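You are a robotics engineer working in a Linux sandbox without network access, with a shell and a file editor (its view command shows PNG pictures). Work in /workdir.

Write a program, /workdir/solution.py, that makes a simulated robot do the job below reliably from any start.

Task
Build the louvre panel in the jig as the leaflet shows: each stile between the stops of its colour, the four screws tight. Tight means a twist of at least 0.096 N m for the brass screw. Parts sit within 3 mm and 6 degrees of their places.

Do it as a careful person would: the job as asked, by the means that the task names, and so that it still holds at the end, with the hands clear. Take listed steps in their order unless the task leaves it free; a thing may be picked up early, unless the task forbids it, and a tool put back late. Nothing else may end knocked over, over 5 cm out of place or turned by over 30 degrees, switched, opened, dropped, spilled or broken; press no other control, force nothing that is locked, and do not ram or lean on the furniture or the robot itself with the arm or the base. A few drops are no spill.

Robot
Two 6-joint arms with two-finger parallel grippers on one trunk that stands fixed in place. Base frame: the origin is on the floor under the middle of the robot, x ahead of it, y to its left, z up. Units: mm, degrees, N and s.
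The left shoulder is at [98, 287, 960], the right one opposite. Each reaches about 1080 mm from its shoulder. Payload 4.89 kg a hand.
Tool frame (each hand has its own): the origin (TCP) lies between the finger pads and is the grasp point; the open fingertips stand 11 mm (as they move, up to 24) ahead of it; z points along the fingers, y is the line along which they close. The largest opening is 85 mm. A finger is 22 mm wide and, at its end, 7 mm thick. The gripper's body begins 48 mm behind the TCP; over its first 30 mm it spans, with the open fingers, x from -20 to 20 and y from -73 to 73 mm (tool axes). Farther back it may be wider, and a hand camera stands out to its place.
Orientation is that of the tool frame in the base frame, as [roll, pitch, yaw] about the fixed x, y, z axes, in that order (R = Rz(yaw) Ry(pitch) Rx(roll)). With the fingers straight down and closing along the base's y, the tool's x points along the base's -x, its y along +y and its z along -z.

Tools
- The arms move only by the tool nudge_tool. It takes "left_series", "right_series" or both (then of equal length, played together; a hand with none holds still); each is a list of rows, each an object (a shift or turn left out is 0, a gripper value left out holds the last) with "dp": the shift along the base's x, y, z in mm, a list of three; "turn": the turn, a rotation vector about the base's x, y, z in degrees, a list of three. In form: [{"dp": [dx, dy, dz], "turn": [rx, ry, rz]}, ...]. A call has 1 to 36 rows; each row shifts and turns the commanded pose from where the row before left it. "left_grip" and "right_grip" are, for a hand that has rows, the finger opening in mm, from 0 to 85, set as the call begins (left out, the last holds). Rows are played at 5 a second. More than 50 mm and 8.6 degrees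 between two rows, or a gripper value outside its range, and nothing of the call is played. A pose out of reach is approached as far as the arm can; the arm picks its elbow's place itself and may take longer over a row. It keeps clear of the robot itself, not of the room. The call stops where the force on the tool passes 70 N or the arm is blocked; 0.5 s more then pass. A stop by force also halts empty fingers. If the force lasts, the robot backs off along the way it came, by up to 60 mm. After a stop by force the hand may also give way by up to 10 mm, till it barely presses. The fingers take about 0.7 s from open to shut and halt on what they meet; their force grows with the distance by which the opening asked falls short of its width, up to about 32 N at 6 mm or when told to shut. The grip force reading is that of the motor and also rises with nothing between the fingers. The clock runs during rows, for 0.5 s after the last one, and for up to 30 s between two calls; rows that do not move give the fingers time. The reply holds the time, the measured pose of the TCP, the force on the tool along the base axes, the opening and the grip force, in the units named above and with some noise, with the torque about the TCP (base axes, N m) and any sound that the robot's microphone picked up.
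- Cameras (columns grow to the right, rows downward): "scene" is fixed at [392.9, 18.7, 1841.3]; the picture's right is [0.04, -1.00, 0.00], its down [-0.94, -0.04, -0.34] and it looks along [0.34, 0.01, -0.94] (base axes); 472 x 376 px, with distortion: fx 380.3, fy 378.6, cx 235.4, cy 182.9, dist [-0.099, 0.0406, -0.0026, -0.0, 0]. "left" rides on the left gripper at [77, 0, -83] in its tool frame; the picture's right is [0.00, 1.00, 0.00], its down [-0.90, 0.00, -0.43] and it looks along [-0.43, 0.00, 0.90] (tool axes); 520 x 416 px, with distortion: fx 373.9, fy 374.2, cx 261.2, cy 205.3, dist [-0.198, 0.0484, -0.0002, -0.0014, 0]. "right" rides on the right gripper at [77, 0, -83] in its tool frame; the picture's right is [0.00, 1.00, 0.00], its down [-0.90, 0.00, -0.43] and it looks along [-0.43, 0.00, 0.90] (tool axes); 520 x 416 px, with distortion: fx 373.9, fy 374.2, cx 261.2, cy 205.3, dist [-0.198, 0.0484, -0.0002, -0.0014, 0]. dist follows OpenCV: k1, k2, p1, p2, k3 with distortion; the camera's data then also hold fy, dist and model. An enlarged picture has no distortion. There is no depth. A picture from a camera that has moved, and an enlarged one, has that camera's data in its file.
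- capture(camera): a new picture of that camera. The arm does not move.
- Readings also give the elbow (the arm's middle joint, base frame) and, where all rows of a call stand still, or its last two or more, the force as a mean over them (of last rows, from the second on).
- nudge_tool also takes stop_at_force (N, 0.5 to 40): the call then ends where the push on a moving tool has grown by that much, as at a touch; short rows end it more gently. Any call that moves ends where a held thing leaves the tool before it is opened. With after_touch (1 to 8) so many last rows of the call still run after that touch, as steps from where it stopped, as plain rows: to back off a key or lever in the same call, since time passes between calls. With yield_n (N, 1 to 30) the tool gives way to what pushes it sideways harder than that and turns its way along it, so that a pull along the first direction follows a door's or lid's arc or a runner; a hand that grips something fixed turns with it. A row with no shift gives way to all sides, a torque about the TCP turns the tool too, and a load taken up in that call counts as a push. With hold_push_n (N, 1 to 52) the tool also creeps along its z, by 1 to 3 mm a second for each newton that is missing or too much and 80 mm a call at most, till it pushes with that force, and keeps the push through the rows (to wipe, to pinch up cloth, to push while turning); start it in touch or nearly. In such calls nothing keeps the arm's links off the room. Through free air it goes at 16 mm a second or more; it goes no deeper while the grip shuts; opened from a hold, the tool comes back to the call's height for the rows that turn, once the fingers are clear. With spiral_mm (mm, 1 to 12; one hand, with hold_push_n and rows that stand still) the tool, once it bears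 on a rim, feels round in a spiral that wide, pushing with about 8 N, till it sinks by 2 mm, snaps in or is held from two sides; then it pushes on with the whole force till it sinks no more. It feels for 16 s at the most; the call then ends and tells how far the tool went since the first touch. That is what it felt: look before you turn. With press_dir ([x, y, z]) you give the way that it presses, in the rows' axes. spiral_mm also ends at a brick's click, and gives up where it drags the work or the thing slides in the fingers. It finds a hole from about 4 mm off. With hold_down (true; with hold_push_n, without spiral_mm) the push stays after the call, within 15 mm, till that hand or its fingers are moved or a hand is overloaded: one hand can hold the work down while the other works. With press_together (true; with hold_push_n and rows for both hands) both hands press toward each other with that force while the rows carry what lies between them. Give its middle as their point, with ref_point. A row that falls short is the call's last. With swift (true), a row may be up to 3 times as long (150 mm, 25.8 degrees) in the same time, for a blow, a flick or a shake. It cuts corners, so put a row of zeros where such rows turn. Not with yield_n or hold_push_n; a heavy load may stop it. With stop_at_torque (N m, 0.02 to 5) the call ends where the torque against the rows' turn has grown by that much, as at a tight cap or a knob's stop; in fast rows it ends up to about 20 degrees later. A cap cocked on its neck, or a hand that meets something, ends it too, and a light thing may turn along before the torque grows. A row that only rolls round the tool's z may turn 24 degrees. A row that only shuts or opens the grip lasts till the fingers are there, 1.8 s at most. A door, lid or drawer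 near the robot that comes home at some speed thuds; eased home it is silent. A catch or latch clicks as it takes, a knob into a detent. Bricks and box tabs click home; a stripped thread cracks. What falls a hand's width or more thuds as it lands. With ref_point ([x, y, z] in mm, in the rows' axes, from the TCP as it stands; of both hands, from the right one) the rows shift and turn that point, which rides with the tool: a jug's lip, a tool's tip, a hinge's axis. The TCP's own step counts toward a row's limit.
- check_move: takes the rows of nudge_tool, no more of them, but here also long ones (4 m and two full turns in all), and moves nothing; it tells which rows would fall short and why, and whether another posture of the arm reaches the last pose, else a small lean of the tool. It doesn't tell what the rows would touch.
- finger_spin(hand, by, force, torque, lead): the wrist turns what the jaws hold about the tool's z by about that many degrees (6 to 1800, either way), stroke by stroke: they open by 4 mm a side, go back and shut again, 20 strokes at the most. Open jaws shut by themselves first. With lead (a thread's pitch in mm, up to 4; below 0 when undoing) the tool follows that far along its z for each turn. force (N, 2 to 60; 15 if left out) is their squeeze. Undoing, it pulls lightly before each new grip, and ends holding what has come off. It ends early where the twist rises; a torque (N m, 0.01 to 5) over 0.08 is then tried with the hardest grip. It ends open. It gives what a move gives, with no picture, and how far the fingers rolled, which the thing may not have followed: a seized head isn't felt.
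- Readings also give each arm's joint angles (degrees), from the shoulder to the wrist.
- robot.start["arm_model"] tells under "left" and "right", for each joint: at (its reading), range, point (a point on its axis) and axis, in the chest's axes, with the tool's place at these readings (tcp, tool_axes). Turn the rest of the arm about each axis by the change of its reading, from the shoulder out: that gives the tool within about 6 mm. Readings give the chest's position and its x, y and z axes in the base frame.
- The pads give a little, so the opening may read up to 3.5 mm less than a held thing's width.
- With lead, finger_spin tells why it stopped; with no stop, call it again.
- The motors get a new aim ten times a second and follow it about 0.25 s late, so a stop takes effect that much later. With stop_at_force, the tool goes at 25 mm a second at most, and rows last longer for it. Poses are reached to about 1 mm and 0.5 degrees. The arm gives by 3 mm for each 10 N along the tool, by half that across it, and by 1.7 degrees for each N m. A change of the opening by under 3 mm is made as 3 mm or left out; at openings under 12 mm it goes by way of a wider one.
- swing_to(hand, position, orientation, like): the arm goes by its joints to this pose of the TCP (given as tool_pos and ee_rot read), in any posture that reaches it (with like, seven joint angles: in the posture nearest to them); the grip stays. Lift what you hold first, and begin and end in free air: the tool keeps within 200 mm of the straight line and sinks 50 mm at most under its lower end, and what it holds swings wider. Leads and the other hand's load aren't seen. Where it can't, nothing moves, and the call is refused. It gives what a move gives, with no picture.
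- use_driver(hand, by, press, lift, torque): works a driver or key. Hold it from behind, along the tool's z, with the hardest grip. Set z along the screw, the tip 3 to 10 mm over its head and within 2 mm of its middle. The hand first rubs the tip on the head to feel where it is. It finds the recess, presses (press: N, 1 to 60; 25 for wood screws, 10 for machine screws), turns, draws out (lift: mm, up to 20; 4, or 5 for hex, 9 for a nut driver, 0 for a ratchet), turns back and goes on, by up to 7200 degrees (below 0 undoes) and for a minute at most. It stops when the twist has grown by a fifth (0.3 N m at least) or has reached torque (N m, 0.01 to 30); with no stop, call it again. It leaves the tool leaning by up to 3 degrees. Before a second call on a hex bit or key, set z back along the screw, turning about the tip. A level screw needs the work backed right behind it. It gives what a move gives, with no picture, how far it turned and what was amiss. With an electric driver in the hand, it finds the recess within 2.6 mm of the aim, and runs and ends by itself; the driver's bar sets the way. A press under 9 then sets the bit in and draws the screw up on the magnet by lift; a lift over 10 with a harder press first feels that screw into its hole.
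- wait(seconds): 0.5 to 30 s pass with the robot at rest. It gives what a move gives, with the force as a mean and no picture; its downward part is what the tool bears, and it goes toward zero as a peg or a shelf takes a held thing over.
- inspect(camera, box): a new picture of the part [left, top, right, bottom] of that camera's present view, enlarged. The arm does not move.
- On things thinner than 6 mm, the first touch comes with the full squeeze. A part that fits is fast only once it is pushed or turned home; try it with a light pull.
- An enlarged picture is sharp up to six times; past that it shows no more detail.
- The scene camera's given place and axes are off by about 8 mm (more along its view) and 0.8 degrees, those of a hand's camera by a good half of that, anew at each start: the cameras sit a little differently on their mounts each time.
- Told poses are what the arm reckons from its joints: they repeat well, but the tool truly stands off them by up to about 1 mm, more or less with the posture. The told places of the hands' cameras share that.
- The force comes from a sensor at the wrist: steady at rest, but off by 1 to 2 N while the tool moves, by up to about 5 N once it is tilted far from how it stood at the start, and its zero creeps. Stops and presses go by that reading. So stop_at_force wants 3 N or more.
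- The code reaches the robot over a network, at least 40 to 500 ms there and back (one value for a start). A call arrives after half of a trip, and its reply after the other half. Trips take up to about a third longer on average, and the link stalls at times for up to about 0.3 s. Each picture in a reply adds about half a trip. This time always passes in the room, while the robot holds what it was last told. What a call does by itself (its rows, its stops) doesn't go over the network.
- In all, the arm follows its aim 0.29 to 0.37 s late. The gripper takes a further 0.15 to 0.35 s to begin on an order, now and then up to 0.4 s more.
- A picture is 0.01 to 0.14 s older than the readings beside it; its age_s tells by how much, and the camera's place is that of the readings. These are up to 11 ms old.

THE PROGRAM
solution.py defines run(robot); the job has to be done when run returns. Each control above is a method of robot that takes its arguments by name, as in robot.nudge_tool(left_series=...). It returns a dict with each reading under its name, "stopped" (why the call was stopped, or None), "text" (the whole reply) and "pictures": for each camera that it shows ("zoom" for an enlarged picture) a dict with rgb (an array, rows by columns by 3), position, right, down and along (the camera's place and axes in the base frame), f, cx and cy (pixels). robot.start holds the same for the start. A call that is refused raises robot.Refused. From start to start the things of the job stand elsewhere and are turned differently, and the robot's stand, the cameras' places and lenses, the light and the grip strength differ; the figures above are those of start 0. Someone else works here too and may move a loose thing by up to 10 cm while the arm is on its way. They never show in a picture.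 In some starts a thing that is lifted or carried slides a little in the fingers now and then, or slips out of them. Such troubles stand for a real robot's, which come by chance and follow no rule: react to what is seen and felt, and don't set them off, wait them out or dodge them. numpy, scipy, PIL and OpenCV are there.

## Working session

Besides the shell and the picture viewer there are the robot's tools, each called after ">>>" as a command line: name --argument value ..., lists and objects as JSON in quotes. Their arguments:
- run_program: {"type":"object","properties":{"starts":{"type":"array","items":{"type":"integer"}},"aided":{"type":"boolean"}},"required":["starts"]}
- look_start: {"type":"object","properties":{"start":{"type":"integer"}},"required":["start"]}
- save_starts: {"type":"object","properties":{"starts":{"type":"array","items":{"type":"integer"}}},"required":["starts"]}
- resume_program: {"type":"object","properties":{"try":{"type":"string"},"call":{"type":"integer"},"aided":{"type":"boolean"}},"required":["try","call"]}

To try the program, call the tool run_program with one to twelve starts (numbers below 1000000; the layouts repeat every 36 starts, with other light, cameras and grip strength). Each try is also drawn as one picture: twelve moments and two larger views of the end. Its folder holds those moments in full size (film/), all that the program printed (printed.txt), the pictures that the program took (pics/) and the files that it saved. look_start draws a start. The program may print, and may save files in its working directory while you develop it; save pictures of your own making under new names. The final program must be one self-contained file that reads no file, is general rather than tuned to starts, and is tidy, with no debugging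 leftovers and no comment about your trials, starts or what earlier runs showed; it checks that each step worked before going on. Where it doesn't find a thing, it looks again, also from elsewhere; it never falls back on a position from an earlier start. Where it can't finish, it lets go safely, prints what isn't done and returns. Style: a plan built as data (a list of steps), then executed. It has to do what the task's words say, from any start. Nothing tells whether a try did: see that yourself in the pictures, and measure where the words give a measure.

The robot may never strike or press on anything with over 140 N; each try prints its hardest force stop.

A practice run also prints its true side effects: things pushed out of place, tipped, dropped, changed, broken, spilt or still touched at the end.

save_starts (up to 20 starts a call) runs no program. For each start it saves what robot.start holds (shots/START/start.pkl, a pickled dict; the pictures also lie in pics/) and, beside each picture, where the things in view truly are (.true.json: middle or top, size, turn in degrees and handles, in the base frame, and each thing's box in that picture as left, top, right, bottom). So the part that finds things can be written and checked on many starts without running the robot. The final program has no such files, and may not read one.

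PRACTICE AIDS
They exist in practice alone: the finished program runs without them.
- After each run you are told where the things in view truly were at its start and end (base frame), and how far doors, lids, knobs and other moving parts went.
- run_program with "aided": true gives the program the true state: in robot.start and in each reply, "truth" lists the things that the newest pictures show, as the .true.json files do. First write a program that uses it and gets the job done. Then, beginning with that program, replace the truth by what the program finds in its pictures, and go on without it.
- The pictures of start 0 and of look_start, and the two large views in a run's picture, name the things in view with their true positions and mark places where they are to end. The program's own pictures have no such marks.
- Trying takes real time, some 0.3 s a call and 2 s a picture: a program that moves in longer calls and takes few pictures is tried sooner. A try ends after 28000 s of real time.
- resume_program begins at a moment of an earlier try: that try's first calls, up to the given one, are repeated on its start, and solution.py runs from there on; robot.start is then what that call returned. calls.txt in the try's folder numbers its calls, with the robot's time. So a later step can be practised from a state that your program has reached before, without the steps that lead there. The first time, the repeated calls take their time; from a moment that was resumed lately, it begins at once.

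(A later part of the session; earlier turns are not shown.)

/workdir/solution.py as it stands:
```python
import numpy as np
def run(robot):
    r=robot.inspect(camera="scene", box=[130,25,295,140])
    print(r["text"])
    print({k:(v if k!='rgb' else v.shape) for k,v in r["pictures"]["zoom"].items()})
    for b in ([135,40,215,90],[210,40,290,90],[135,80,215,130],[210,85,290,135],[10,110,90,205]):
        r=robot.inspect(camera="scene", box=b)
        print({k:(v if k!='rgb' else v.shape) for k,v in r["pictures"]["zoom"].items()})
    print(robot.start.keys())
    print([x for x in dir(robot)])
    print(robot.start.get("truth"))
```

>>> run_program --starts '[0]' --aided true

```text
start 0: the program ran to its end; ended at 3 s after 6 calls; force stops 0; side effects: none; picture: runs/004_start0/film.png
truly, at the start (base frame, mm): red-tipped stile middle [796.0, -178.0, 758.0], turned -1.0 degrees; louvre rail middle [849.0, -435.0, 758.0], turned -84.0 degrees; cover bead middle [757.0, -305.0, 754.0], turned 0.0 degrees; blue-tipped stile middle [808.0, -233.0, 758.0], turned -180.0 degrees; louvre rail middle [729.0, -519.0, 758.0], turned 80.0 degrees; cover bead middle [758.0, -367.0, 754.0], turned 0.0 degrees; louvre slat middle [724.0, 445.0, 767.0], turned -90.0 degrees; louvre slat middle [725.0, 413.0, 767.0], turned -90.0 degrees; louvre slat middle [726.0, 381.0, 767.0], turned -90.0 degrees; louvre slat middle [727.0, 349.0, 767.0], turned -90.0 degrees; louvre slat middle [728.0, 317.0, 767.0], turned -90.0 degrees; louvre slat middle [729.0, 285.0, 767.0], turned -90.0 degrees; brass screw middle [849.0, 411.0, 743.0], turned -167.0 degrees; brass screw middle [909.0, 381.0, 756.0], turned -91.0 degrees; brass screw middle [908.0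, 331.0, 756.0], turned -91.0 degrees; brass screw middle [907.0, 281.0, 756.0], turned -91.0 degrees
truly, at the end (base frame, mm): red-tipped stile middle [796.0, -178.0, 758.0], turned -1.0 degrees; louvre rail middle [849.0, -435.0, 758.0], turned -84.0 degrees; cover bead middle [757.0, -305.0, 754.0], turned 0.0 degrees; blue-tipped stile middle [808.0, -233.0, 758.0], turned -180.0 degrees; louvre rail middle [729.0, -519.0, 758.0], turned 80.0 degrees; cover bead middle [758.0, -367.0, 754.0], turned 0.0 degrees; louvre slat middle [724.0, 445.0, 767.0], turned -90.0 degrees; louvre slat middle [725.0, 413.0, 767.0], turned -90.0 degrees; louvre slat middle [726.0, 381.0, 767.0], turned -90.0 degrees; louvre slat middle [727.0, 349.0, 767.0], turned -90.0 degrees; louvre slat middle [728.0, 317.0, 767.0], turned -90.0 degrees; louvre slat middle [729.0, 285.0, 767.0], turned -90.0 degrees; brass screw middle [849.0, 411.0, 743.0], turned -167.0 degrees; brass screw middle [909.0, 381.0, 756.0], turned -91.0 degrees; brass screw middle [908.0, 331.0, 756.0], turned -91.0 degrees; brass screw middle [907.0, 281.0, 756.0], turned -91.0 degrees
__', '__le__', '__lt__', '__module__', '__ne__', '__new__', '__reduce__', '__reduce_ex__', '__repr__', '__setattr__', '__sizeof__', '__static_attributes__', '__str__', '__subclasshook__', '__weakref__', '_answer', '_n', 'start']
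[{'name': 'red-tipped stile', 'centre': [796.0, -178.0, 758.0], 'size': [270.0, 30.0, 36.0], 'yaw': -1.0, 'tilt': 0, 'foot_top_z': [740.0, 776.0]}, {'name': 'louvre rail', 'centre': [849.0, -435.0, 758.0], 'size': [30.0, 169.0, 36.0], 'yaw': -84.0, 'tilt': 0, 'foot_top_z': [740.0, 776.0]}, {'name': 'cover bead', 'centre': [757.0, -305.0, 754.0], 'size': [270.0, 30.0, 8.0], 'yaw': 0.0, 'tilt': 0, 'foot_top_z': [750.0, 758.0]}, {'name': 'blue-tipped stile', 'centre': [808.0, -233.0, 758.0], 'size': [270.0, 30.0, 36.0], 'yaw': -180.0, 'tilt': 0, 'foot_top_z': [740.0, 776.0]}, {'name': 'louvre rail', 'centre': [729.0, -519.0, 758.0], 'size': [30.0, 169.0, 36.0], 'yaw': 80.0, 'tilt': 0, 'foot_top_z': [740.0, 776.0]}, {'name': 'cover bead', 'centre': [758.0, -367.0, 754.0], 'size': [270.0, 30.0, 8.0], 'yaw': 0.0, 'tilt': 0, 'foot_top_z': [750.0, 758.0]}, {'name': 'louvre slat', 'centre': [724.0, 445.0, 767.0], 'size': [38.0, 169.0, 7.0], 'yaw': -90.0, 'tilt': 90, 'foot_top_z': [748.0, 786.0]}, {'name': 'louvre slat', 'centre': [725.0, 413.0, 767.0], 'size': [38.0, 169.0, 7.0], 'yaw': -90.0, 'tilt': 90, 'foot_top_z': [748.0, 786.0]}, {'name': 'louvre slat', 'centre': [726.0, 381.0, 767.0], 'size': [38.0, 169.0, 7.0], 'yaw': -90.0, 'tilt': 90, 'foot_top_z': [748.0, 786.0]}, {'name': 'louvre slat', 'centre': [727.0, 349.0, 767.0], 'size': [38.0, 169.0, 7.0], 'yaw': -90.0, 'tilt': 90, 'foot_top_z': [748.0, 786.0]}, {'name': 'louvre slat', 'centre': [728.0, 317.0, 767.0], 'size': [38.0, 169.0, 7.0], 'yaw': -90.0, 'tilt': 90, 'foot_top_z': [748.0, 786.0]}, {'name': 'louvre slat', 'centre': [729.0, 285.0, 767.0], 'size': [38.0, 169.0, 7.0], 'yaw': -90.0, 'tilt': 90, 'foot_top_z': [748.0, 786.0]}, {'name': 'brass screw', 'centre': [849.0, 411.0, 743.0], 'size': [9.0, 9.0, 24.0], 'yaw':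 -167.0, 'tilt': 83, 'foot_top_z': [736.0, 750.0]}, {'name': 'brass screw', 'centre': [909.0, 381.0, 756.0], 'size': [9.0, 9.0, 24.0], 'yaw': -91.0, 'tilt': 0, 'foot_top_z': [744.0, 768.0]}, {'name': 'brass screw', 'centre': [908.0, 331.0, 756.0], 'size': [9.0, 9.0, 24.0], 'yaw': -91.0, 'tilt': 0, 'foot_top_z': [744.0, 768.0]}, {'name': 'brass screw', 'centre': [907.0, 281.0, 756.0], 'size': [9.0, 9.0, 24.0], 'yaw': -91.0, 'tilt': 0, 'foot_top_z': [744.0, 768.0]}]
```

```bash
cd /workdir; ls -R runs/004_start0; head -c 3000 runs/004_start0/printed.txt; cat runs/004_start0/calls.txt
```

```text
runs/004_start0:
calls.txt
film
film.png
pics
printed.txt
solution.py

runs/004_start0/film:
00_0s.png
01_0s.png
02_0s.png
03_0s.png
04_0s.png
05_0s.png
06_3s.png
07_3s.png
08_3s.png
09_3s.png
10_3s.png
11_3s.png

runs/004_start0/pics:
000_left.json
000_left.png
000_right.json
000_right.png
000_scene.json
000_scene.png
001_zoom.json
001_zoom.png
002_zoom.json
002_zoom.png
003_zoom.json
003_zoom.png
004_zoom.json
004_zoom.png
005_zoom.json
005_zoom.png
006_zoom.json
006_zoom.png
2.81 times; it has an f, cx and cy of its own
{'position': array([ 392.9,   18.7, 1841.3]), 'right': array([ 0.0408, -0.9992,  0.    ]), 'down': array([-0.9401, -0.0384, -0.3388]), 'along': array([ 0.3385,  0.0138, -0.9409]), 'f': 1067.0, 'cx': 301.8, 'cy': 475.4, 'age_s': 0.038, 'rgb': (376, 472, 3)}
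{'position': array([ 392.9,   18.7, 1841.3]), 'right': array([ 0.0408, -0.9992,  0.    ]), 'down': array([-0.9401, -0.0384, -0.3388]), 'along': array([ 0.3385,  0.0138, -0.9409]), 'f': 2195.0, 'cx': 590.1, 'cy': 879.5, 'age_s': 0.039, 'rgb': (376, 472, 3)}
{'position': array([ 392.9,   18.7, 1841.3]), 'right': array([ 0.0408, -0.9992,  0.    ]), 'down': array([-0.9401, -0.0384, -0.3388]), 'along': array([ 0.3385,  0.0138, -0.9409]), 'f': 2216.6, 'cx': 149.6, 'cy': 884.5, 'age_s': 0.031, 'rgb': (376, 472, 3)}
{'position': array([ 392.9,   18.7, 1841.3]), 'right': array([ 0.0408, -0.9992,  0.    ]), 'down': array([-0.9401, -0.0384, -0.3388]), 'along': array([ 0.3385,  0.0138, -0.9409]), 'f': 2211.7, 'cx': 590.9, 'cy': 646.7, 'age_s': 0.022, 'rgb': (376, 472, 3)}
{'position': array([ 392.9,   18.7, 1841.3]), 'right': array([ 0.0408, -0.9992,  0.    ]), 'down': array([-0.9401, -0.0384, -0.3388]), 'along': array([ 0.3385,  0.0138, -0.9409]), 'f': 2228.7, 'cx': 149.8, 'cy': 619.2, 'age_s': 0.023, 'rgb': (376, 472, 3)}
{'position': array([ 392.9,   18.7, 1841.3]), 'right': array([ 0.0408, -0.9992,  0.    ]), 'down': array([-0.9401, -0.0384, -0.3388]), 'along': array([ 0.3385,  0.0138, -0.9409]), 'f': 1451.1, 'cx': 961.9, 'cy': 287.3, 'age_s': 0.048, 'rgb': (376, 472, 3)}
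dict_keys(['stopped', 'text', 'clock', 'left_tool_pos', 'left_ee_rot', 'left_ft_force', 'left_torque', 'left_finger_gap', 'left_gripper_force', 'left_joint angles', 'left_elbow', 'right_tool_pos', 'right_ee_rot', 'right_ft_force', 'right_torque', 'right_finger_gap', 'right_gripper_force', 'right_joint angles', 'right_elbow', 'chest position', 'chest axes', 'truth', 'pictures', 'arm_model'])
['Refused', '__class__', '__copy__', '__deepcopy__', '__delattr__', '__dict__', '__dir__', '__doc__', '__eq__', '__firstlineno__', '__format__', '__ge__', '__getattr__', '__getattribute__', '__getstate__', '__gt__', '__hash__', '__init__', '__init_subclass__', '__le__', '__lt__', '__module__', '__ne__', '__new__', '__reduce__', '__reduce_ex__', '__repr__', '__setattr__', '__sizeof__', '__static_attributes__', '__str__', '__subclasshook__', '__weakref__', '_answer', '_n', 'start']
[{'name': 'red-tipped stile', 'centre': [796.0, -178.0, 758.0], 'size': [270.0, 30.0, 36.0], 'yaw': -1.0, 'tilt': 0, 'foot_top_z': [740.0, 776.0]}, {'name': 'louvre rail', 'centre': [849.0, -435.0, 758.0], 'size': [30.0, 169.0, 36.0], 'yaw': -84.0, 'tilt': 0, 'foot_top_z': [740.0, 776.0]}, {'name': 'cover bead', 'centre': [757.0, -305.0, 754.0], 'size': [270.0, 30.0, 8.0], 'yaw': 0.0, 'tilt': 0, 'foot_top_z': [750.0, 758.0]}, {'name': 'blue-tipped stile', 'centre': [808.0, -233.0, 758.0], 'size': [270.0, 30.0, 36.0], 'yaw': -181 0.2 s inspect
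2 0.7 s inspect
3 1.1 s inspect
4 1.6 s inspect
5 2.0 s inspect
6 2.5 s inspect
```

View /workdir/runs/004_start0/film.png

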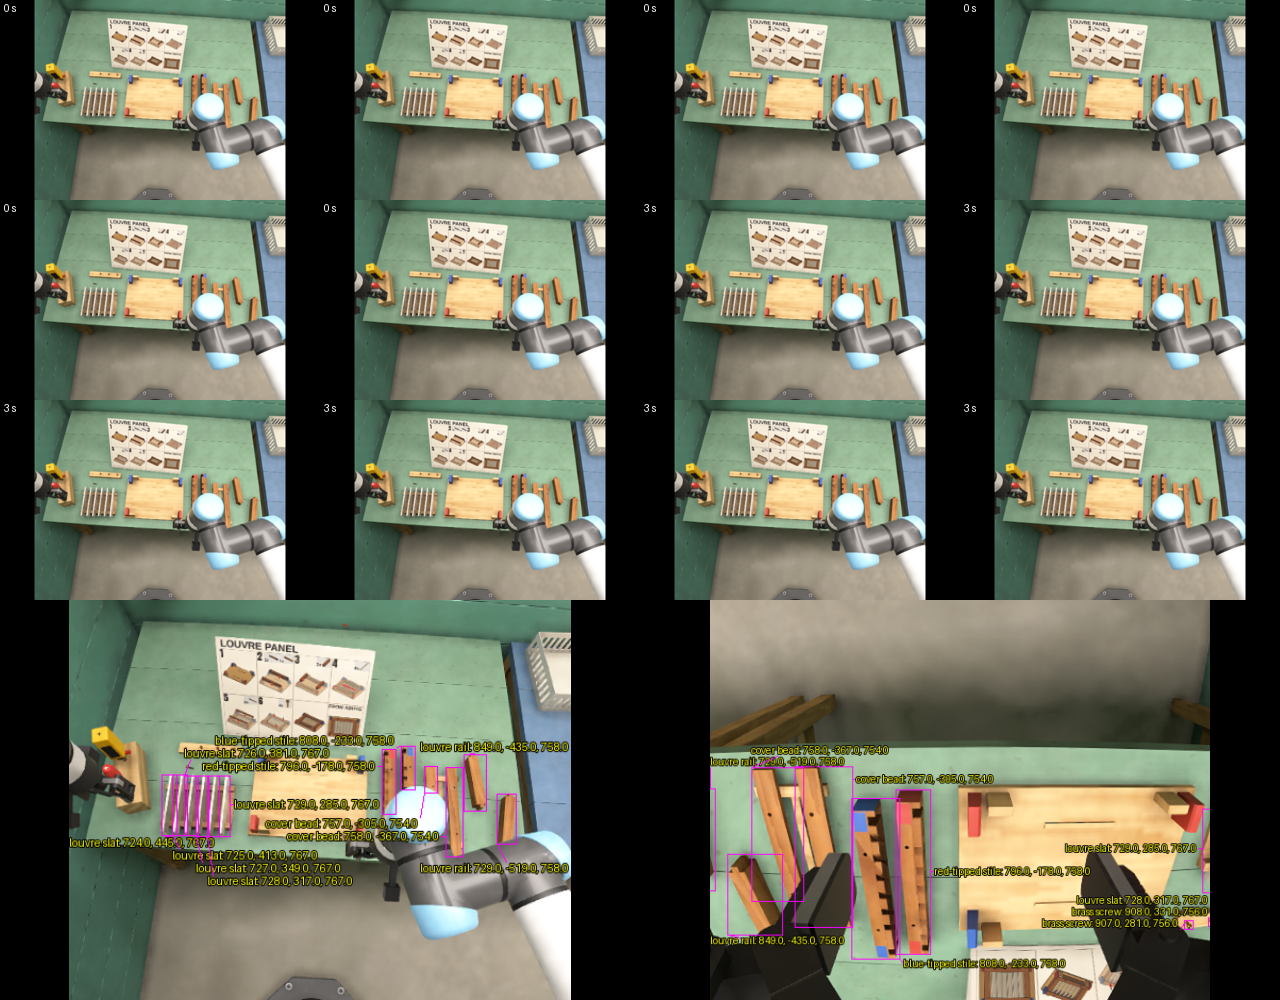

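```bash
cd /workdir; cat > sheet.py <<'E'
import sys
from PIL import Image
def sheet(files,out,cols=3,scale=1.0,rot=0):
    ims=[Image.open(f).convert('RGB') for f in files]
    if rot: ims=[i.rotate(rot) for i in ims]
    w=max(i.width for i in ims);h=max(i.height for i in ims)
    rows=(len(ims)+cols-1)//cols
    W=Image.new('RGB',(w*cols,h*rows))
    for k,i in enumerate(ims): W.paste(i,((k%cols)*w,(k//cols)*h))
    if scale!=1: W=W.resize((int(W.width*scale),int(W.height*scale)),Image.LANCZOS)
    W.save(out)
if __name__=='__main__':
    sheet(sys.argv[5:],sys.argv[1],int(sys.argv[2]),float(sys.argv[3]),int(sys.argv[4]))
E
python3 sheet.py pics/s.png 3 1 0 runs/004_start0/pics/00[1-6]_zoom.png
```

```text
(no output)
```

View /workdir/pics/s.png

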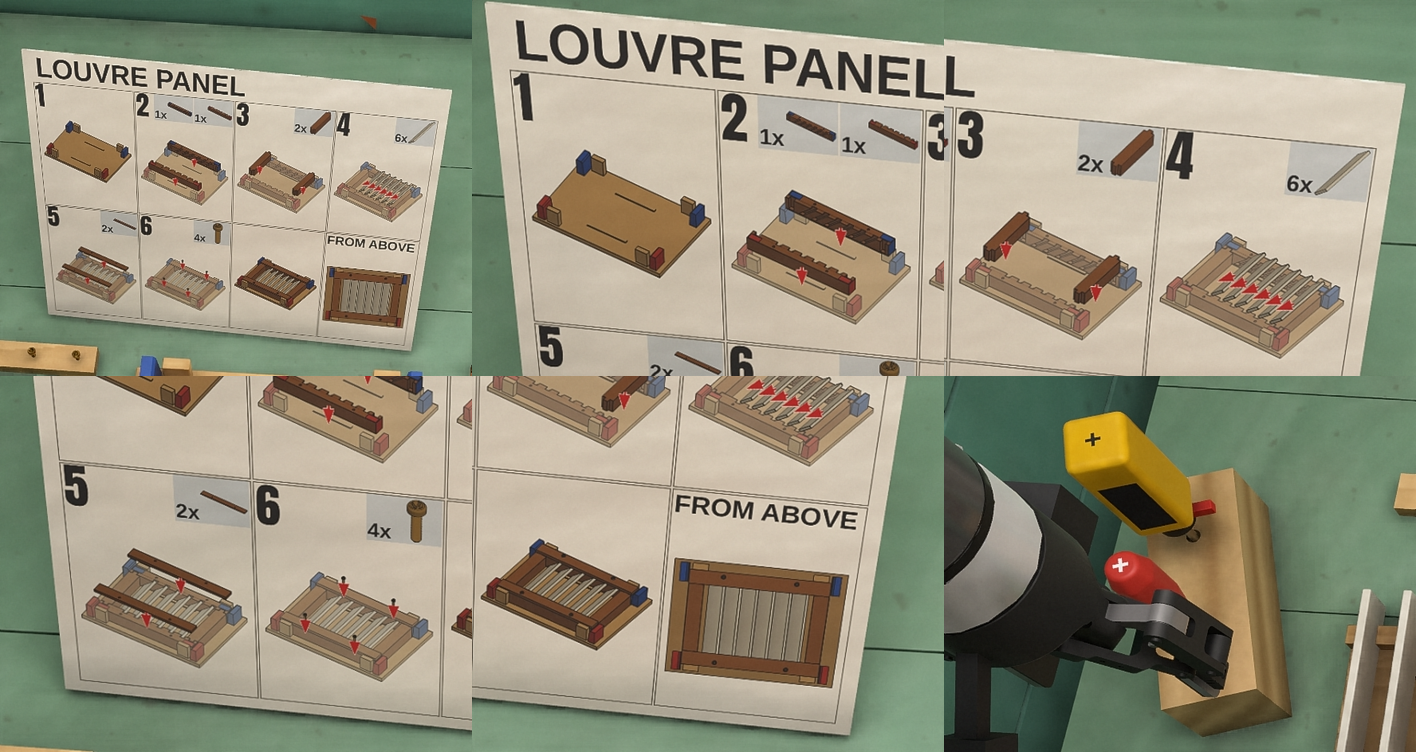

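```bash
cd /workdir; cat > base.py <<'E'
import numpy as np, cv2, pickle, time
from scipy.spatial.transform import Rotation as Rot

def rz(a): return Rot.from_euler('z',a,degrees=True).as_matrix()
def ry(a): return Rot.from_euler('y',a,degrees=True).as_matrix()
def rx(a): return Rot.from_euler('x',a,degrees=True).as_matrix()
DOWN=np.diag([-1.,1,-1])
def down(yaw=0): return rz(yaw)@DOWN
class Arm:
    def __init__(s,robot,side):
        s.r=robot;s.side=side;s.last=robot.start
        s.sync(robot.start)
    def sync(s,rep):
        s.last=rep
        s.p=np.array(rep[s.side+'_tool_pos'],float)
        s.R=Rot.from_euler('xyz',rep[s.side+'_ee_rot'],degrees=True).as_matrix()
    def rows(s,p,R,step=45,ang=8):
        d=np.array(p)-s.p
        rv=Rot.from_matrix(R@s.R.T).as_rotvec(degrees=True)
        n=int(max(1,np.ceil(np.linalg.norm(d)/step),np.ceil(np.linalg.norm(rv)/ang)))
        return [{'dp':(d/n).tolist(),'turn':(rv/n).tolist()}]*n
    def go(s,p,R=None,grip=None,step=45,ang=8,**kw):
        R=s.R if R is None else R
        rows=s.rows(p,R,step,ang)
        while rows:
            a={s.side+'_series':rows[:36]};rows=rows[36:]
            if grip is not None:a[s.side+'_grip']=grip
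            rep=s.r.nudge_tool(**a,**kw)
            if rep['stopped']: break
        s.sync(rep)
        print(s.side,'go',np.round(p,1),'->',rep[s.side+'_tool_pos'],rep[s.side+'_ee_rot'],rep[s.side+'_ft_force'],rep[s.side+'_finger_gap'],rep['stopped'],list(rep.get('pictures',{})))
        return rep
    def look(s,target,dist,yaw=0,tilt=0,grip=None):
        "camera axis through target; tilt 0 = camera straight down, positive = looking forward"
        R=rz(yaw)@ry(25.5-tilt)@DOWN
        along=R@np.array([-.43,0,.9]);along/=np.linalg.norm(along)
        p=np.array(target)-along*dist-R@np.array([77,0,-83.])
        return s.go(p,R,grip)
    def cap(s): return s.r.capture(camera=s.side)
    def zoom(s,box): return s.r.inspect(camera=s.side,box=box)
E
cat > t1.py <<'E'
def run(robot):
    L=Arm(robot,'left');R=Arm(robot,'right')
    r=R.look([750,30,750],380);print(r['text'])
    r=R.cap();print(r['text'])
    R.look([800,-205,776],280);R.cap()
    for b in ([170,0,350,144],[170,130,350,274],[170,260,350,404]):R.zoom(b)
    R.look([800,-205,776],330,yaw=-90,tilt=35);R.cap()
    for b in ([80,130,260,274],[260,130,440,274]):R.zoom(b)
    R.look([790,-470,776],330);R.cap()
    R.look([729,-519,760],280,tilt=40);R.cap();R.zoom([170,130,350,274])
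    R.look([757,-335,760],330);R.cap()
    R.go([550,-400,1100],down())
    L.look([727,365,770],330);L.cap()
    L.look([727,365,770],330,tilt=50);L.cap();L.zoom([170,130,350,274])
    L.look([890,370,750],280);L.cap();L.zoom([170,130,350,274])
    L.go([600,400,1100],down())
    L.look([800,580,830],450,tilt=45);L.cap();L.zoom([170,100,350,274])
    L.look([800,580,830],400,tilt=50,yaw=80);L.cap();L.zoom([170,100,350,274])
    L.go([650,400,1150],down())
    L.look([800,580,900],330);L.cap()
    print(L.cap().get('truth'))
E
cat base.py t1.py > solution.py
```

```text
(no output)
```

>>> run_program --starts '[0]' --aided true

```text
start 0: the program ran to its end; ended at 50 s after 38 calls; force stops 0; side effects: none; picture: runs/005_start0/film.png
truly, at the start (base frame, mm): red-tipped stile middle [796.0, -178.0, 758.0], turned -1.0 degrees; louvre rail middle [849.0, -435.0, 758.0], turned -84.0 degrees; cover bead middle [757.0, -305.0, 754.0], turned 0.0 degrees; blue-tipped stile middle [808.0, -233.0, 758.0], turned -180.0 degrees; louvre rail middle [729.0, -519.0, 758.0], turned 80.0 degrees; cover bead middle [758.0, -367.0, 754.0], turned 0.0 degrees; louvre slat middle [724.0, 445.0, 767.0], turned -90.0 degrees; louvre slat middle [725.0, 413.0, 767.0], turned -90.0 degrees; louvre slat middle [726.0, 381.0, 767.0], turned -90.0 degrees; louvre slat middle [727.0, 349.0, 767.0], turned -90.0 degrees; louvre slat middle [728.0, 317.0, 767.0], turned -90.0 degrees; louvre slat middle [729.0, 285.0, 767.0], turned -90.0 degrees; brass screw middle [849.0, 411.0, 743.0], turned -167.0 degrees; brass screw middle [909.0, 381.0, 756.0], turned -91.0 degrees; brass screw middle [908.0, 331.0, 756.0], turned -91.0 degrees; brass screw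 middle [907.0, 281.0, 756.0], turned -91.0 degrees
truly, at the end (base frame, mm): red-tipped stile middle [796.0, -178.0, 758.0], turned -1.0 degrees; louvre rail middle [849.0, -435.0, 758.0], turned -84.0 degrees; cover bead middle [757.0, -305.0, 754.0], turned 0.0 degrees; blue-tipped stile middle [808.0, -233.0, 758.0], turned -180.0 degrees; louvre rail middle [729.0, -519.0, 758.0], turned 80.0 degrees; cover bead middle [758.0, -367.0, 754.0], turned 0.0 degrees; louvre slat middle [724.0, 445.0, 767.0], turned -90.0 degrees; louvre slat middle [725.0, 413.0, 767.0], turned -90.0 degrees; louvre slat middle [726.0, 381.0, 767.0], turned -90.0 degrees; louvre slat middle [727.0, 349.0, 767.0], turned -90.0 degrees; louvre slat middle [728.0, 317.0, 767.0], turned -90.0 degrees; louvre slat middle [729.0, 285.0, 767.0], turned -90.0 degrees; brass screw middle [849.0, 411.0, 743.0], turned -167.0 degrees; brass screw middle [909.0, 381.0, 756.0], turned -91.0 degrees; brass screw middle [907.0, 281.0, 756.0], turned -91.0 degrees; electric cross screwdriver middle [834.0, 578.0, 899.0], turned 17.0 degrees
eft go [ 650  400 1150] -> [649.6, 401.5, 1149.9] [179.9, 0.1, -179.7] [0.1, -0.2, -0.3] 85.2 None []
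left go [ 833.6  580.  1121.9] -> [779.7, 527.9, 1129.3] [180.0, -18.0, 179.6] [0.0, -0.6, -0.3] 85.2 None []
[{'name': 'red-tipped stile', 'centre': [796.0, -178.0, 758.0], 'size': [270.0, 30.0, 36.0], 'yaw': -1.0, 'tilt': 0, 'foot_top_z': [740.0, 776.0]}, {'name': 'louvre rail', 'centre': [849.0, -435.0, 758.0], 'size': [30.0, 169.0, 36.0], 'yaw': -84.0, 'tilt': 0, 'foot_top_z': [740.0, 776.0]}, {'name': 'cover bead', 'centre': [757.0, -305.0, 754.0], 'size': [270.0, 30.0, 8.0], 'yaw': 0.0, 'tilt': 0, 'foot_top_z': [750.0, 758.0]}, {'name': 'blue-tipped stile', 'centre': [808.0, -233.0, 758.0], 'size': [270.0, 30.0, 36.0], 'yaw': -180.0, 'tilt': 0, 'foot_top_z': [740.0, 776.0]}, {'name': 'louvre rail', 'centre': [729.0, -519.0, 758.0], 'size': [30.0, 169.0, 36.0], 'yaw': 80.0, 'tilt': 0, 'foot_top_z': [740.0, 776.0]}, {'name': 'cover bead', 'centre': [758.0, -367.0, 754.0], 'size': [270.0, 30.0, 8.0], 'yaw': 0.0, 'tilt': 0, 'foot_top_z': [750.0, 758.0]}, {'name': 'louvre slat', 'centre': [724.0, 445.0, 767.0], 'size': [38.0, 169.0, 7.0], 'yaw': -90.0, 'tilt': 90, 'foot_top_z': [748.0, 786.0]}, {'name': 'louvre slat', 'centre': [725.0, 413.0, 767.0], 'size': [38.0, 169.0, 7.0], 'yaw': -90.0, 'tilt': 90, 'foot_top_z': [748.0, 786.0]}, {'name': 'louvre slat', 'centre': [726.0, 381.0, 767.0], 'size': [38.0, 169.0, 7.0], 'yaw': -90.0, 'tilt': 90, 'foot_top_z': [748.0, 786.0]}, {'name': 'louvre slat', 'centre': [727.0, 349.0, 767.0], 'size': [38.0, 169.0, 7.0], 'yaw': -90.0, 'tilt': 90, 'foot_top_z': [748.0, 786.0]}, {'name': 'louvre slat', 'centre': [728.0, 317.0, 767.0], 'size': [38.0, 169.0, 7.0], 'yaw': -90.0, 'tilt': 90, 'foot_top_z': [748.0, 786.0]}, {'name': 'louvre slat', 'centre': [729.0, 285.0, 767.0], 'size': [38.0, 169.0, 7.0], 'yaw': -90.0, 'tilt': 90, 'foot_top_z':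 [748.0, 786.0]}, {'name': 'brass screw', 'centre': [849.0, 411.0, 743.0], 'size': [9.0, 9.0, 24.0], 'yaw': -167.0, 'tilt': 83, 'foot_top_z': [736.0, 750.0]}, {'name': 'brass screw', 'centre': [909.0, 381.0, 756.0], 'size': [9.0, 9.0, 24.0], 'yaw': -91.0, 'tilt': 0, 'foot_top_z': [744.0, 768.0]}, {'name': 'brass screw', 'centre': [907.0, 281.0, 756.0], 'size': [9.0, 9.0, 24.0], 'yaw': -91.0, 'tilt': 0, 'foot_top_z': [744.0, 768.0]}, {'name': 'electric cross screwdriver', 'centre': [834.0, 578.0, 899.0], 'size': [42.0, 42.0, 134.0], 'yaw': 17.0, 'tilt': 0, 'foot_top_z': [832.0, 966.0]}]
```

```bash
cd /workdir; cut -c1-220 runs/005_start0/printed.txt | head -70; ls runs/005_start0/pics | grep png | tr '\n' ' '; cd runs/005_start0/pics; python3 /workdir/sheet.py /workdir/pics/s.png 3 1 180 $(ls *.png | sed -n 4,12p)
```

```text
right go [ 783.5   30.  1021.9] -> [724.7, -4.3, 1033.4] [179.9, -19.1, 179.8] [-1.4, 1.0, 0.0] 85.2 None []
clock: 2.4
left_tool_pos: [631.6, 445.1, 1093.7]
left_ee_rot: [180.0, 0.0, 180.0]
left_ft_force: [-0.1, -0.1, -0.3]
left_torque: [-0.01, -0.02, -0.01]
left_finger_gap: 85.2
left_gripper_force: 0.1
left_joint angles: [-16.1, 9.0, 0.0, 87.4, 96.5, 90.0, -16.1]
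left_elbow: [126.0, 432.0, 1379.9]
right_tool_pos: [724.7, -4.3, 1033.4]
right_ee_rot: [179.9, -19.1, 179.8]
right_ft_force: [-1.4, 1.0, 0.0]
right_torque: [-0.15, -0.21, 0.06]
right_finger_gap: 85.2
right_gripper_force: 0.1
right_joint angles: [20.1, 65.3, 0.0, 1.3, 48.7, 83.4, 19.2]
right_elbow: [420.0, -281.0, 1137.0]
right hand out of reach, approached as far as the arm can: row 6 (row 6: joint 3 at its end (1 is at the shoulder); short by 30.0 mm and 3.0 degrees)
right joints allow a turn about the tool's z of: [150.0, -190.0]
chest position: [0.1, -0.1, 960.0]
chest axes: [[1.0, 0.0, 0.0], [0.0, 1.0, 0.0], [0.0, 0.0, 1.0]]
taken
right go [ 833.6 -205.   947.9] -> [777.6, -105.7, 989.6] [179.7, -22.1, 179.9] [-0.9, 2.2, 0.9] 85.2 None []
right go [ 800.  -105.2  977. ] -> [800.5, -105.0, 978.0] [-179.9, 9.6, 90.1] [0.7, 1.0, -0.3] 85.2 None []
right go [ 823.6 -470.   997.9] -> [821.2, -460.3, 996.8] [-179.3, -24.3, 177.4] [-0.4, 2.4, -0.1] 85.2 None []
right go [ 644.2 -519.   913.3] -> [643.8, -518.4, 914.2] [179.8, 14.4, 179.8] [0.5, 0.4, -0.2] 85.2 None []
right go [ 790.6 -335.   981.9] -> [791.1, -334.2, 982.3] [-179.5, -25.3, -179.9] [-0.8, 2.0, 0.9] 85.2 None []
right go [ 550 -400 1100] -> [550.2, -400.9, 1099.0] [179.8, -0.1, -179.9] [0.0, 0.9, -0.1] 85.2 None []
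left go [760.6 365.  991.9] -> [760.9, 365.1, 991.6] [-179.9, -25.6, 179.9] [0.8, -0.8, -0.3] 85.2 None []
left go [578.6 365.  938.4] -> [578.0, 365.1, 938.8] [180.0, 24.8, -180.0] [-0.2, -0.4, 0.1] 85.2 None []
left go [923.6 370.  921.9] -> [873.6, 369.0, 923.5] [-179.9, -18.0, 179.9] [0.4, -0.6, -0.3] 85.2 None []
left go [ 600  400 1100] -> [598.9, 399.9, 1100.1] [179.8, -0.2, 180.0] [0.0, -0.3, -0.2] 85.2 None []
left go [ 581.9  580.  1095.5] -> [582.4, 580.4, 1096.1] [-179.7, 19.5, -179.8] [0.2, -0.6, -0.4] 85.2 None []
left go [ 764.9  381.  1043.3] -> [765.0, 380.7, 1043.4] [179.9, 24.6, -100.2] [0.7, -0.6, -1.2] 85.2 None []
left go [ 650  400 1150] -> [649.6, 401.5, 1149.9] [179.9, 0.1, -179.7] [0.1, -0.2, -0.3] 85.2 None []
left go [ 833.6  580.  1121.9] -> [779.7, 527.9, 1129.3] [180.0, -18.0, 179.6] [0.0, -0.6, -0.3] 85.2 None []
[{'name': 'red-tipped stile', 'centre': [796.0, -178.0, 758.0], 'size': [270.0, 30.0, 36.0], 'yaw': -1.0, 'tilt': 0, 'foot_top_z': [740.0, 776.0]}, {'name': 'louvre rail', 'centre': [849.0, -435.0, 758.0], 'size': [30.0,
000_left.png 000_right.png 000_scene.png 002_right.png 004_right.png 005_zoom.png 007_zoom.png 008_zoom.png 010_right.png 011_zoom.png 013_zoom.png 015_right.png 018_right.png 019_zoom.png 021_right.png 025_left.png 027_left.png 029_zoom.png 031_left.png 032_zoom.png 036_left.png 037_zoom.png 040_left.png 041_zoom.png 045_left.png 046_left.png 
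```

View /workdir/pics/s.png

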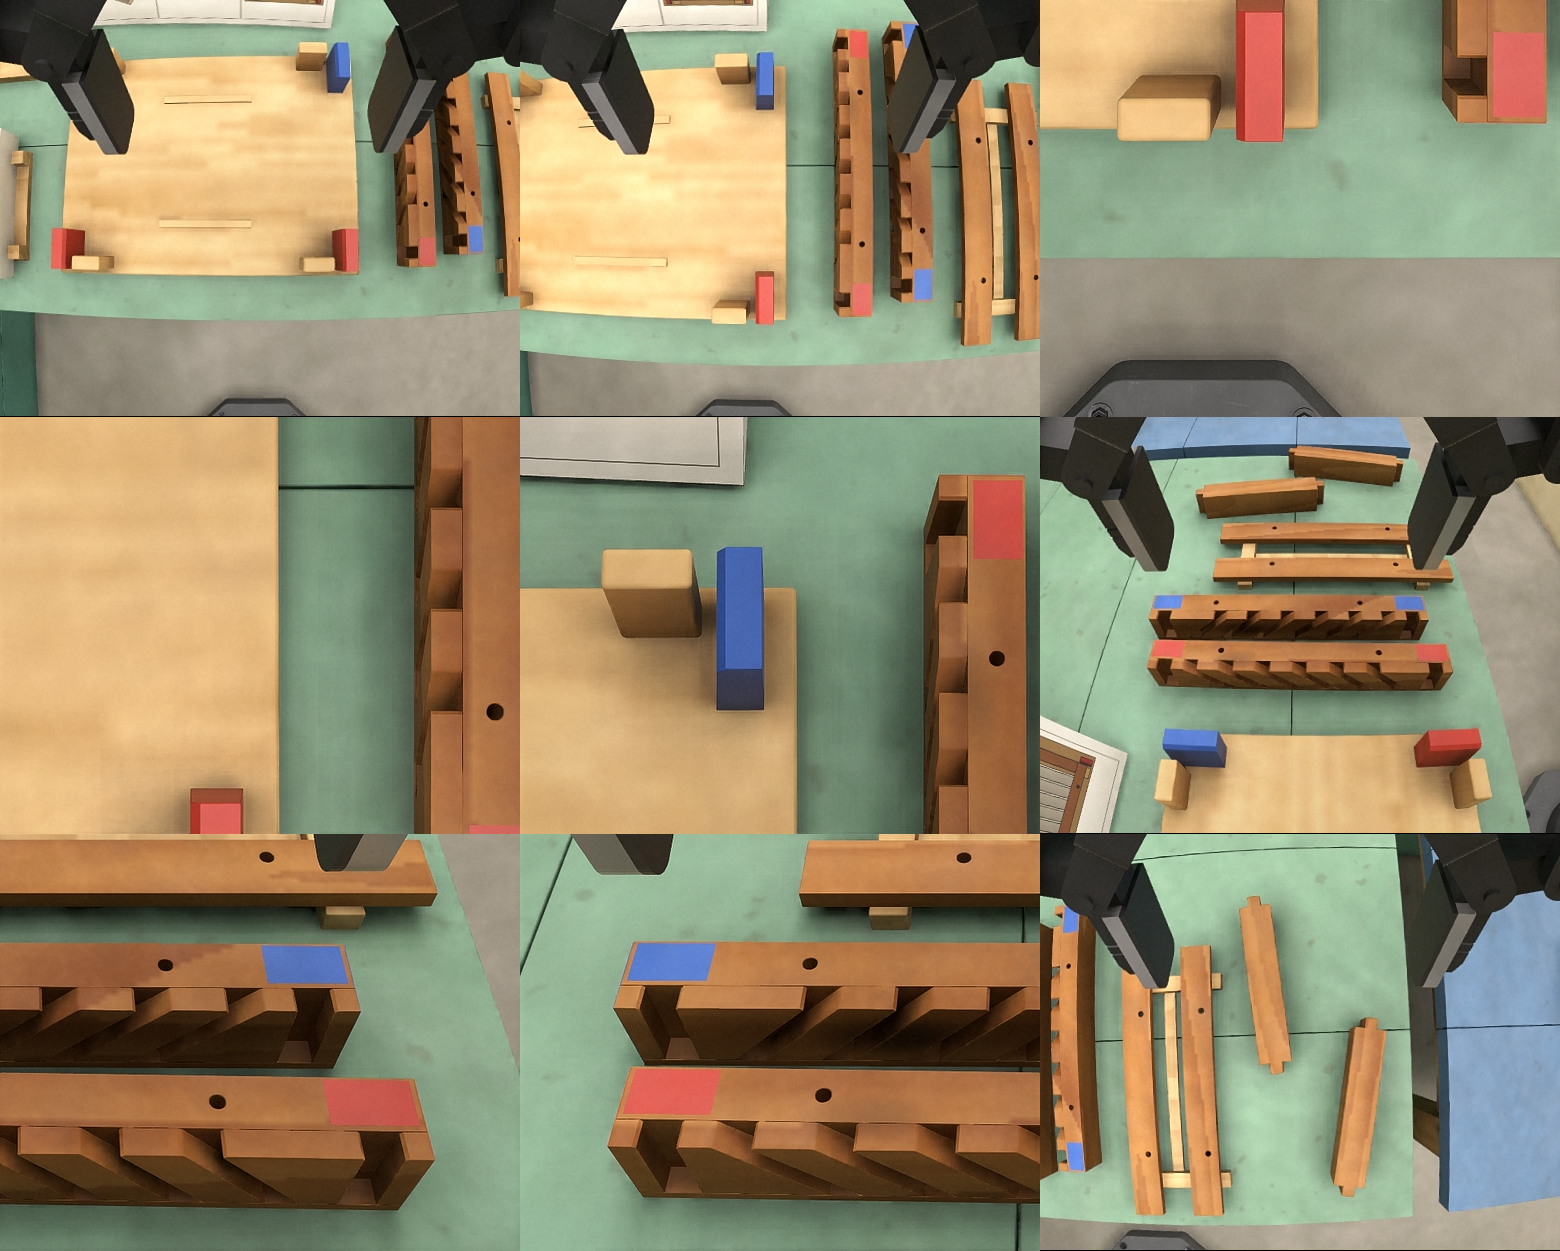

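```bash
cd /workdir; cd runs/005_start0/pics; python3 /workdir/sheet.py /workdir/pics/s.png 3 1 180 019_zoom.png 021_right.png 025_left.png 029_zoom.png 031_left.png 032_zoom.png 037_zoom.png 040_left.png 041_zoom.png
```

```text
(no output)
```

View /workdir/pics/s.png

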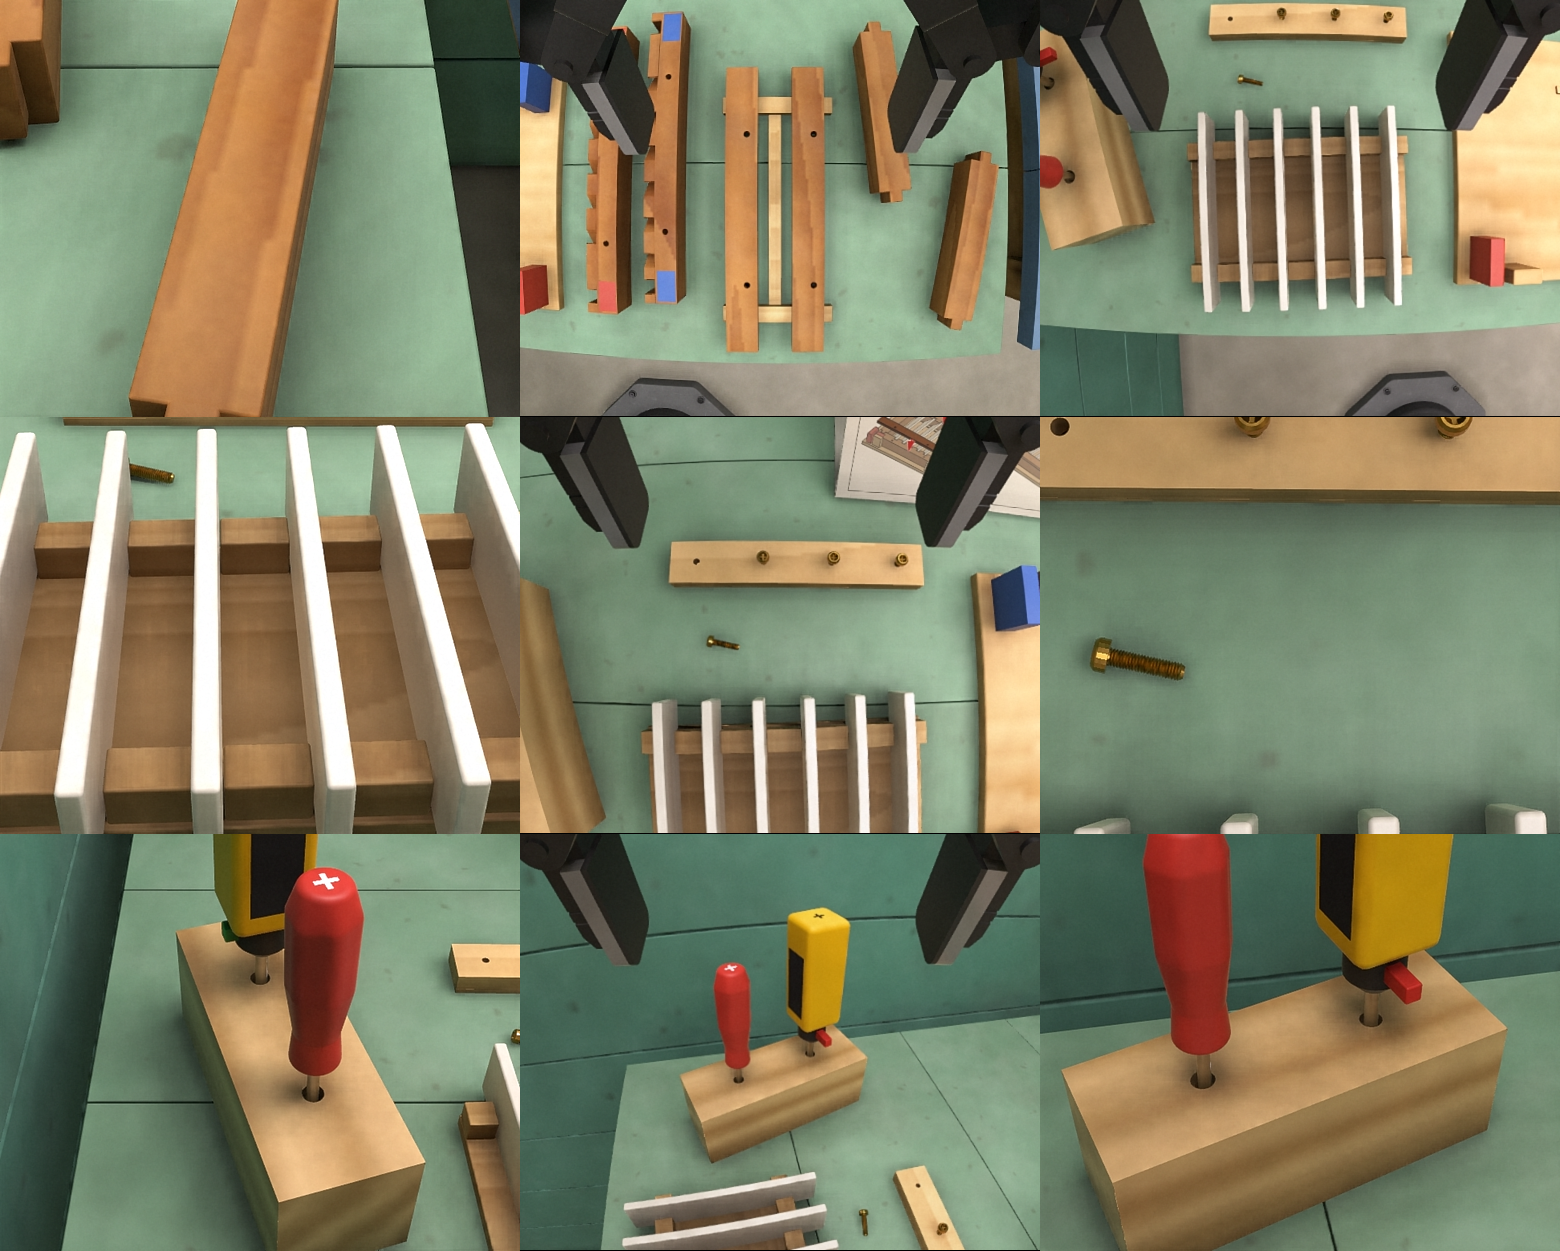

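```bash
cd /workdir; python3 - <<'E'
import json,collections,pickle,numpy as np
sz=collections.Counter()
for s in range(36):
    T={}
    for c in('scene','left','right'):
        for x in json.load(open(f'/workdir/shots/{s}/pics/000_{c}.true.json'))['things']:
            T[(x['name'],tuple(x['centre']))]=x
    o=[]
    for n,a in(('red-tipped stile','R'),('blue-tipped stile','B'),('louvre rail','r'),('cover bead','b'),('brass screw','s'),('electric cross screwdriver','E'),('cross screwdriver','M')):
        for k,x in T.items():
            if k[0]==n:
                if n=='brass screw' and x['tilt']<10: 
                    continue
                o.append('%s%d,%d%s/%d%s'%(a,x['centre'][0],x['centre'][1],'' if a in 'RBrsEM' or x['centre'][2]==754 else ',%d'%x['centre'][2],x['yaw'],'' if x['tilt']<2 or a=='s' else 't%d'%x['tilt']))
    for k,x in T.items(): sz[(k[0],tuple(x['size']),x['centre'][2])]+=1
    print(s,' '.join(o))
print(sz)
P=[pickle.load(open(f'shots/{s}/start.pkl','rb')) for s in range(36)]
for k in('left_tool_pos','right_tool_pos','chest position','left_ee_rot'):
    a=np.abs(np.array([p[k] for p in P])) if 'rot' in k else np.array([p[k] for p in P]);print(k,a.min(0),a.max(0))
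for c in('left','right'):
  a=np.array([[p['pictures'][c][k] for k in('f','fy','cx','cy')]+list(p['pictures'][c]['dist'][:2])+list(p['pictures'][c]['rgb'].shape[:2]) for p in P]);print(c,a.min(0),a.max(0))
print({p['pictures']['left']['model'] for p in P})
E
```

```text
0 R796,-178/-1 B808,-233/-180 r849,-435/-84 r729,-519/80 b757,-305/0 b758,-367/0 s849,411/-167
1 R853,-311/7 B846,-381/1 r878,-628/-3 r751,-597/-104 b833,-442/0 b833,-504/0 s925,234/37 M744,377/7
2 R776,-204/2 B767,-270/5 r753,-475/-90 r725,-555/-104 b785,-339/-3 b739,-398/-8 M824,466/13
3 R783,-215/0 B783,-277/0 r753,-475/-90 r786,-620/-143 b783,-342/0 b757,-392/-178 s867,453/-177 M712,490/0
4 R767,-274/3 B783,-327/0 r703,-529/-91 r758,-657/15 b784,-383/-2 b751,-449/169 M795,426/23
5 R838,-255/-178 B804,-332/1 r774,-544/-91 r853,-617/-71 b793,-395/-6 b787,-457/-6 s849,382/-114 s888,298/78
6 R792,-161/6 B767,-233/2 r854,-422/-99 r735,-530/86 b772,-289/0 b772,-351/0
7 R805,-266/-7 B758,-332/0 r707,-520/89 r784,-618/-52 b792,-389/2 b795,-451/2 s974,316/82
8 R760,-248/1 B808,-322/-4 r722,-536/-95 r778,-674/-8 b771,-390/0 b870,-469/-176 s876,140/-3
9 R869,-316/5 B798,-385/-3 r769,-580/-91 r791,-655/-71 b784,-451/-3 b781,-513/-3 s872,92/11
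10 R815,-259/-1 B789,-325/0 r810,-541/-93 r705,-672/19 b818,-396/-2 b815,-458/-2 s934,79/-3
11 R787,-261/6 B783,-327/0 r776,-532/-91 r874,-615/-69 b803,-400/-7 b782,-467/0 s883,371/176 M709,468/6
12 R783,-265/0 B783,-327/0 r753,-525/-90 r784,-677/146 b783,-392/0 b783,-454/0
13 R819,-215/-7 B783,-277/0 r813,-477/-103 r779,-628/-41 b840,-345,752/-6t3 b783,-404/0
14 R813,-220/180 B850,-284/3 r765,-486/-99 r688,-624/-175 b787,-344/0 b788,-406/0
15 R758,-203/1 B846,-265/-5 r749,-475/-91 r835,-598/157 b787,-345/4 b791,-407/4 s932,347/47
16 R771,-162/0 B819,-228/0 r883,-454/-91 r804,-576/26 b780,-289/3 b783,-350/3 s868,232/132
17 R774,-264/-7 B783,-327/0 r798,-526/-96 r784,-597/-102 b845,-396/176 b814,-448/-5 s926,392/-40 s950,19/-33
18 R768,-202/-2 B839,-274/0 r759,-500/-97 r764,-594/106 b820,-342/-8 b811,-403/-8 s968,478/134
19 R852,-211/-4 B837,-287/1 r824,-491/-90 r843,-589/-93 b837,-352/3 b841,-413/3 E823,521/10 M741,508/10
20 R828,-305/4 B840,-376/-2 r782,-583/-94 r857,-705/175 b833,-444/3 b836,-506/3 s1034,274/93
21 R825,-330/0 B833,-377/0 r803,-562/-87 r764,-657/-90 b914,-426,753/0t4 b833,-504/0 s976,385/153
22 R771,-312/4 B844,-382/0 r873,-640/20 r705,-710/-5 b799,-168,756/179 b919,-490,752/-175t3
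23 R804,-223/-2 B774,-281/-1 r737,-484/-95 r794,-568/-74 b769,-346/5 b774,-407/5 s859,403/12 s941,96/134
24 R829,-271/-3 B846,-329/2 r765,-527/-92 r905,-585/-88 b823,-392/2 b861,-471/-178
25 R841,-165/-4 B832,-221/1 r829,-441/-90 r780,-572/152 b833,-296/4 b837,-358/4 M750,586/-18
26 R811,-276/-2 B829,-334/0 r852,-561/97 r886,-633/-79 b833,-397/6 b798,-462/3
27 R856,-282/-4 B839,-343/-179 r790,-546/-83 b779,-398/1 b825,-463,751/6t3 s952,392/64 M694,444/21
28 R764,-273/-1 B827,-322/0 r779,-536/-86 r838,-627/-93 b776,-388/-6 b769,-450/-6 s882,361/137
29 R763,-267/-176 B791,-336/2 r713,-529/95 r800,-626/119 b757,-399/-2 b754,-461/-2 s894,282/15
30 R760,-264/6 B783,-327/0 r859,-571/-85 r733,-646/-98 b791,-409/0 b791,-471/0
31 R837,-256/-9 B770,-334/1 r866,-524/-90 r862,-605/-102 b783,-392/0 b783,-454/0 s955,402/-23
32 R807,-167/-2 B774,-226/2 r833,-434/-90 r715,-570/173 b839,-30,756/-2 b834,-362/-3 s1062,370/-13 s875,265/124 M701,534/9
33 R919,-312/-1 B820,-371/-4 r803,-575/-90 r765,-659/113 b845,-452/-2 b843,-514/-2 s1020,277/-179 s926,95/102
34 R836,-180/0 B773,-237/2 r749,-428/-90 r840,-508/-66 b807,-302/0 b806,-364/0 s839,242/-117 M694,560/25
35 R812,-265/3 B792,-330/178 r750,-525/-88 r747,-615/-95 b782,-396/-2 b780,-458/-2 s954,306/-157
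Counter({('louvre slat', (38.0, 169.0, 7.0), 767.0): 216, ('brass screw', (9.0, 9.0, 24.0), 756.0): 104, ('louvre rail', (30.0, 169.0, 36.0), 758.0): 71, ('cover bead', (270.0, 30.0, 8.0), 754.0): 66, ('red-tipped stile', (270.0, 30.0, 36.0), 758.0): 36, ('blue-tipped stile', (270.0, 30.0, 36.0), 758.0): 36, ('brass screw', (9.0, 9.0, 24.0), 743.0): 29, ('cross screwdriver', (32.0, 28.0, 190.0), 841.0): 10, ('cover bead', (270.0, 30.0, 8.0), 752.0): 2, ('cover bead', (270.0, 30.0, 8.0), 756.0): 2, ('electric cross screwdriver', (42.0, 42.0, 134.0), 899.0): 1, ('slat comb', (200.0, 130.0, 22.0), 751.0): 1, ('cover bead', (270.0, 30.0, 8.0), 753.0): 1, ('cover bead', (270.0, 30.0, 8.0), 751.0): 1})
left_tool_pos [488.  186.9 996.8] [ 719.5  470.1 1105.6]
right_tool_pos [ 521.2 -368.9  996.8] [ 704.2  -79.4 1105.8]
chest position [-2.000e-01 -2.000e-01  9.599e+02] [2.000e-01 3.000e-01 9.602e+02]
left_ee_rot [179.9   0.  179.8] [1.8e+02 1.0e-01 1.8e+02]
left [ 3.739e+02  3.742e+02  2.612e+02  2.053e+02 -1.980e-01  4.840e-02
  4.160e+02  5.200e+02] [ 3.739e+02  3.742e+02  2.612e+02  2.053e+02 -1.980e-01  4.840e-02
  4.160e+02  5.200e+02]
right [ 3.739e+02  3.742e+02  2.612e+02  2.053e+02 -1.980e-01  4.840e-02
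  4.160e+02  5.200e+02] [ 3.739e+02  3.742e+02  2.612e+02  2.053e+02 -1.980e-01  4.840e-02
  4.160e+02  5.200e+02]
{'radial'}
```

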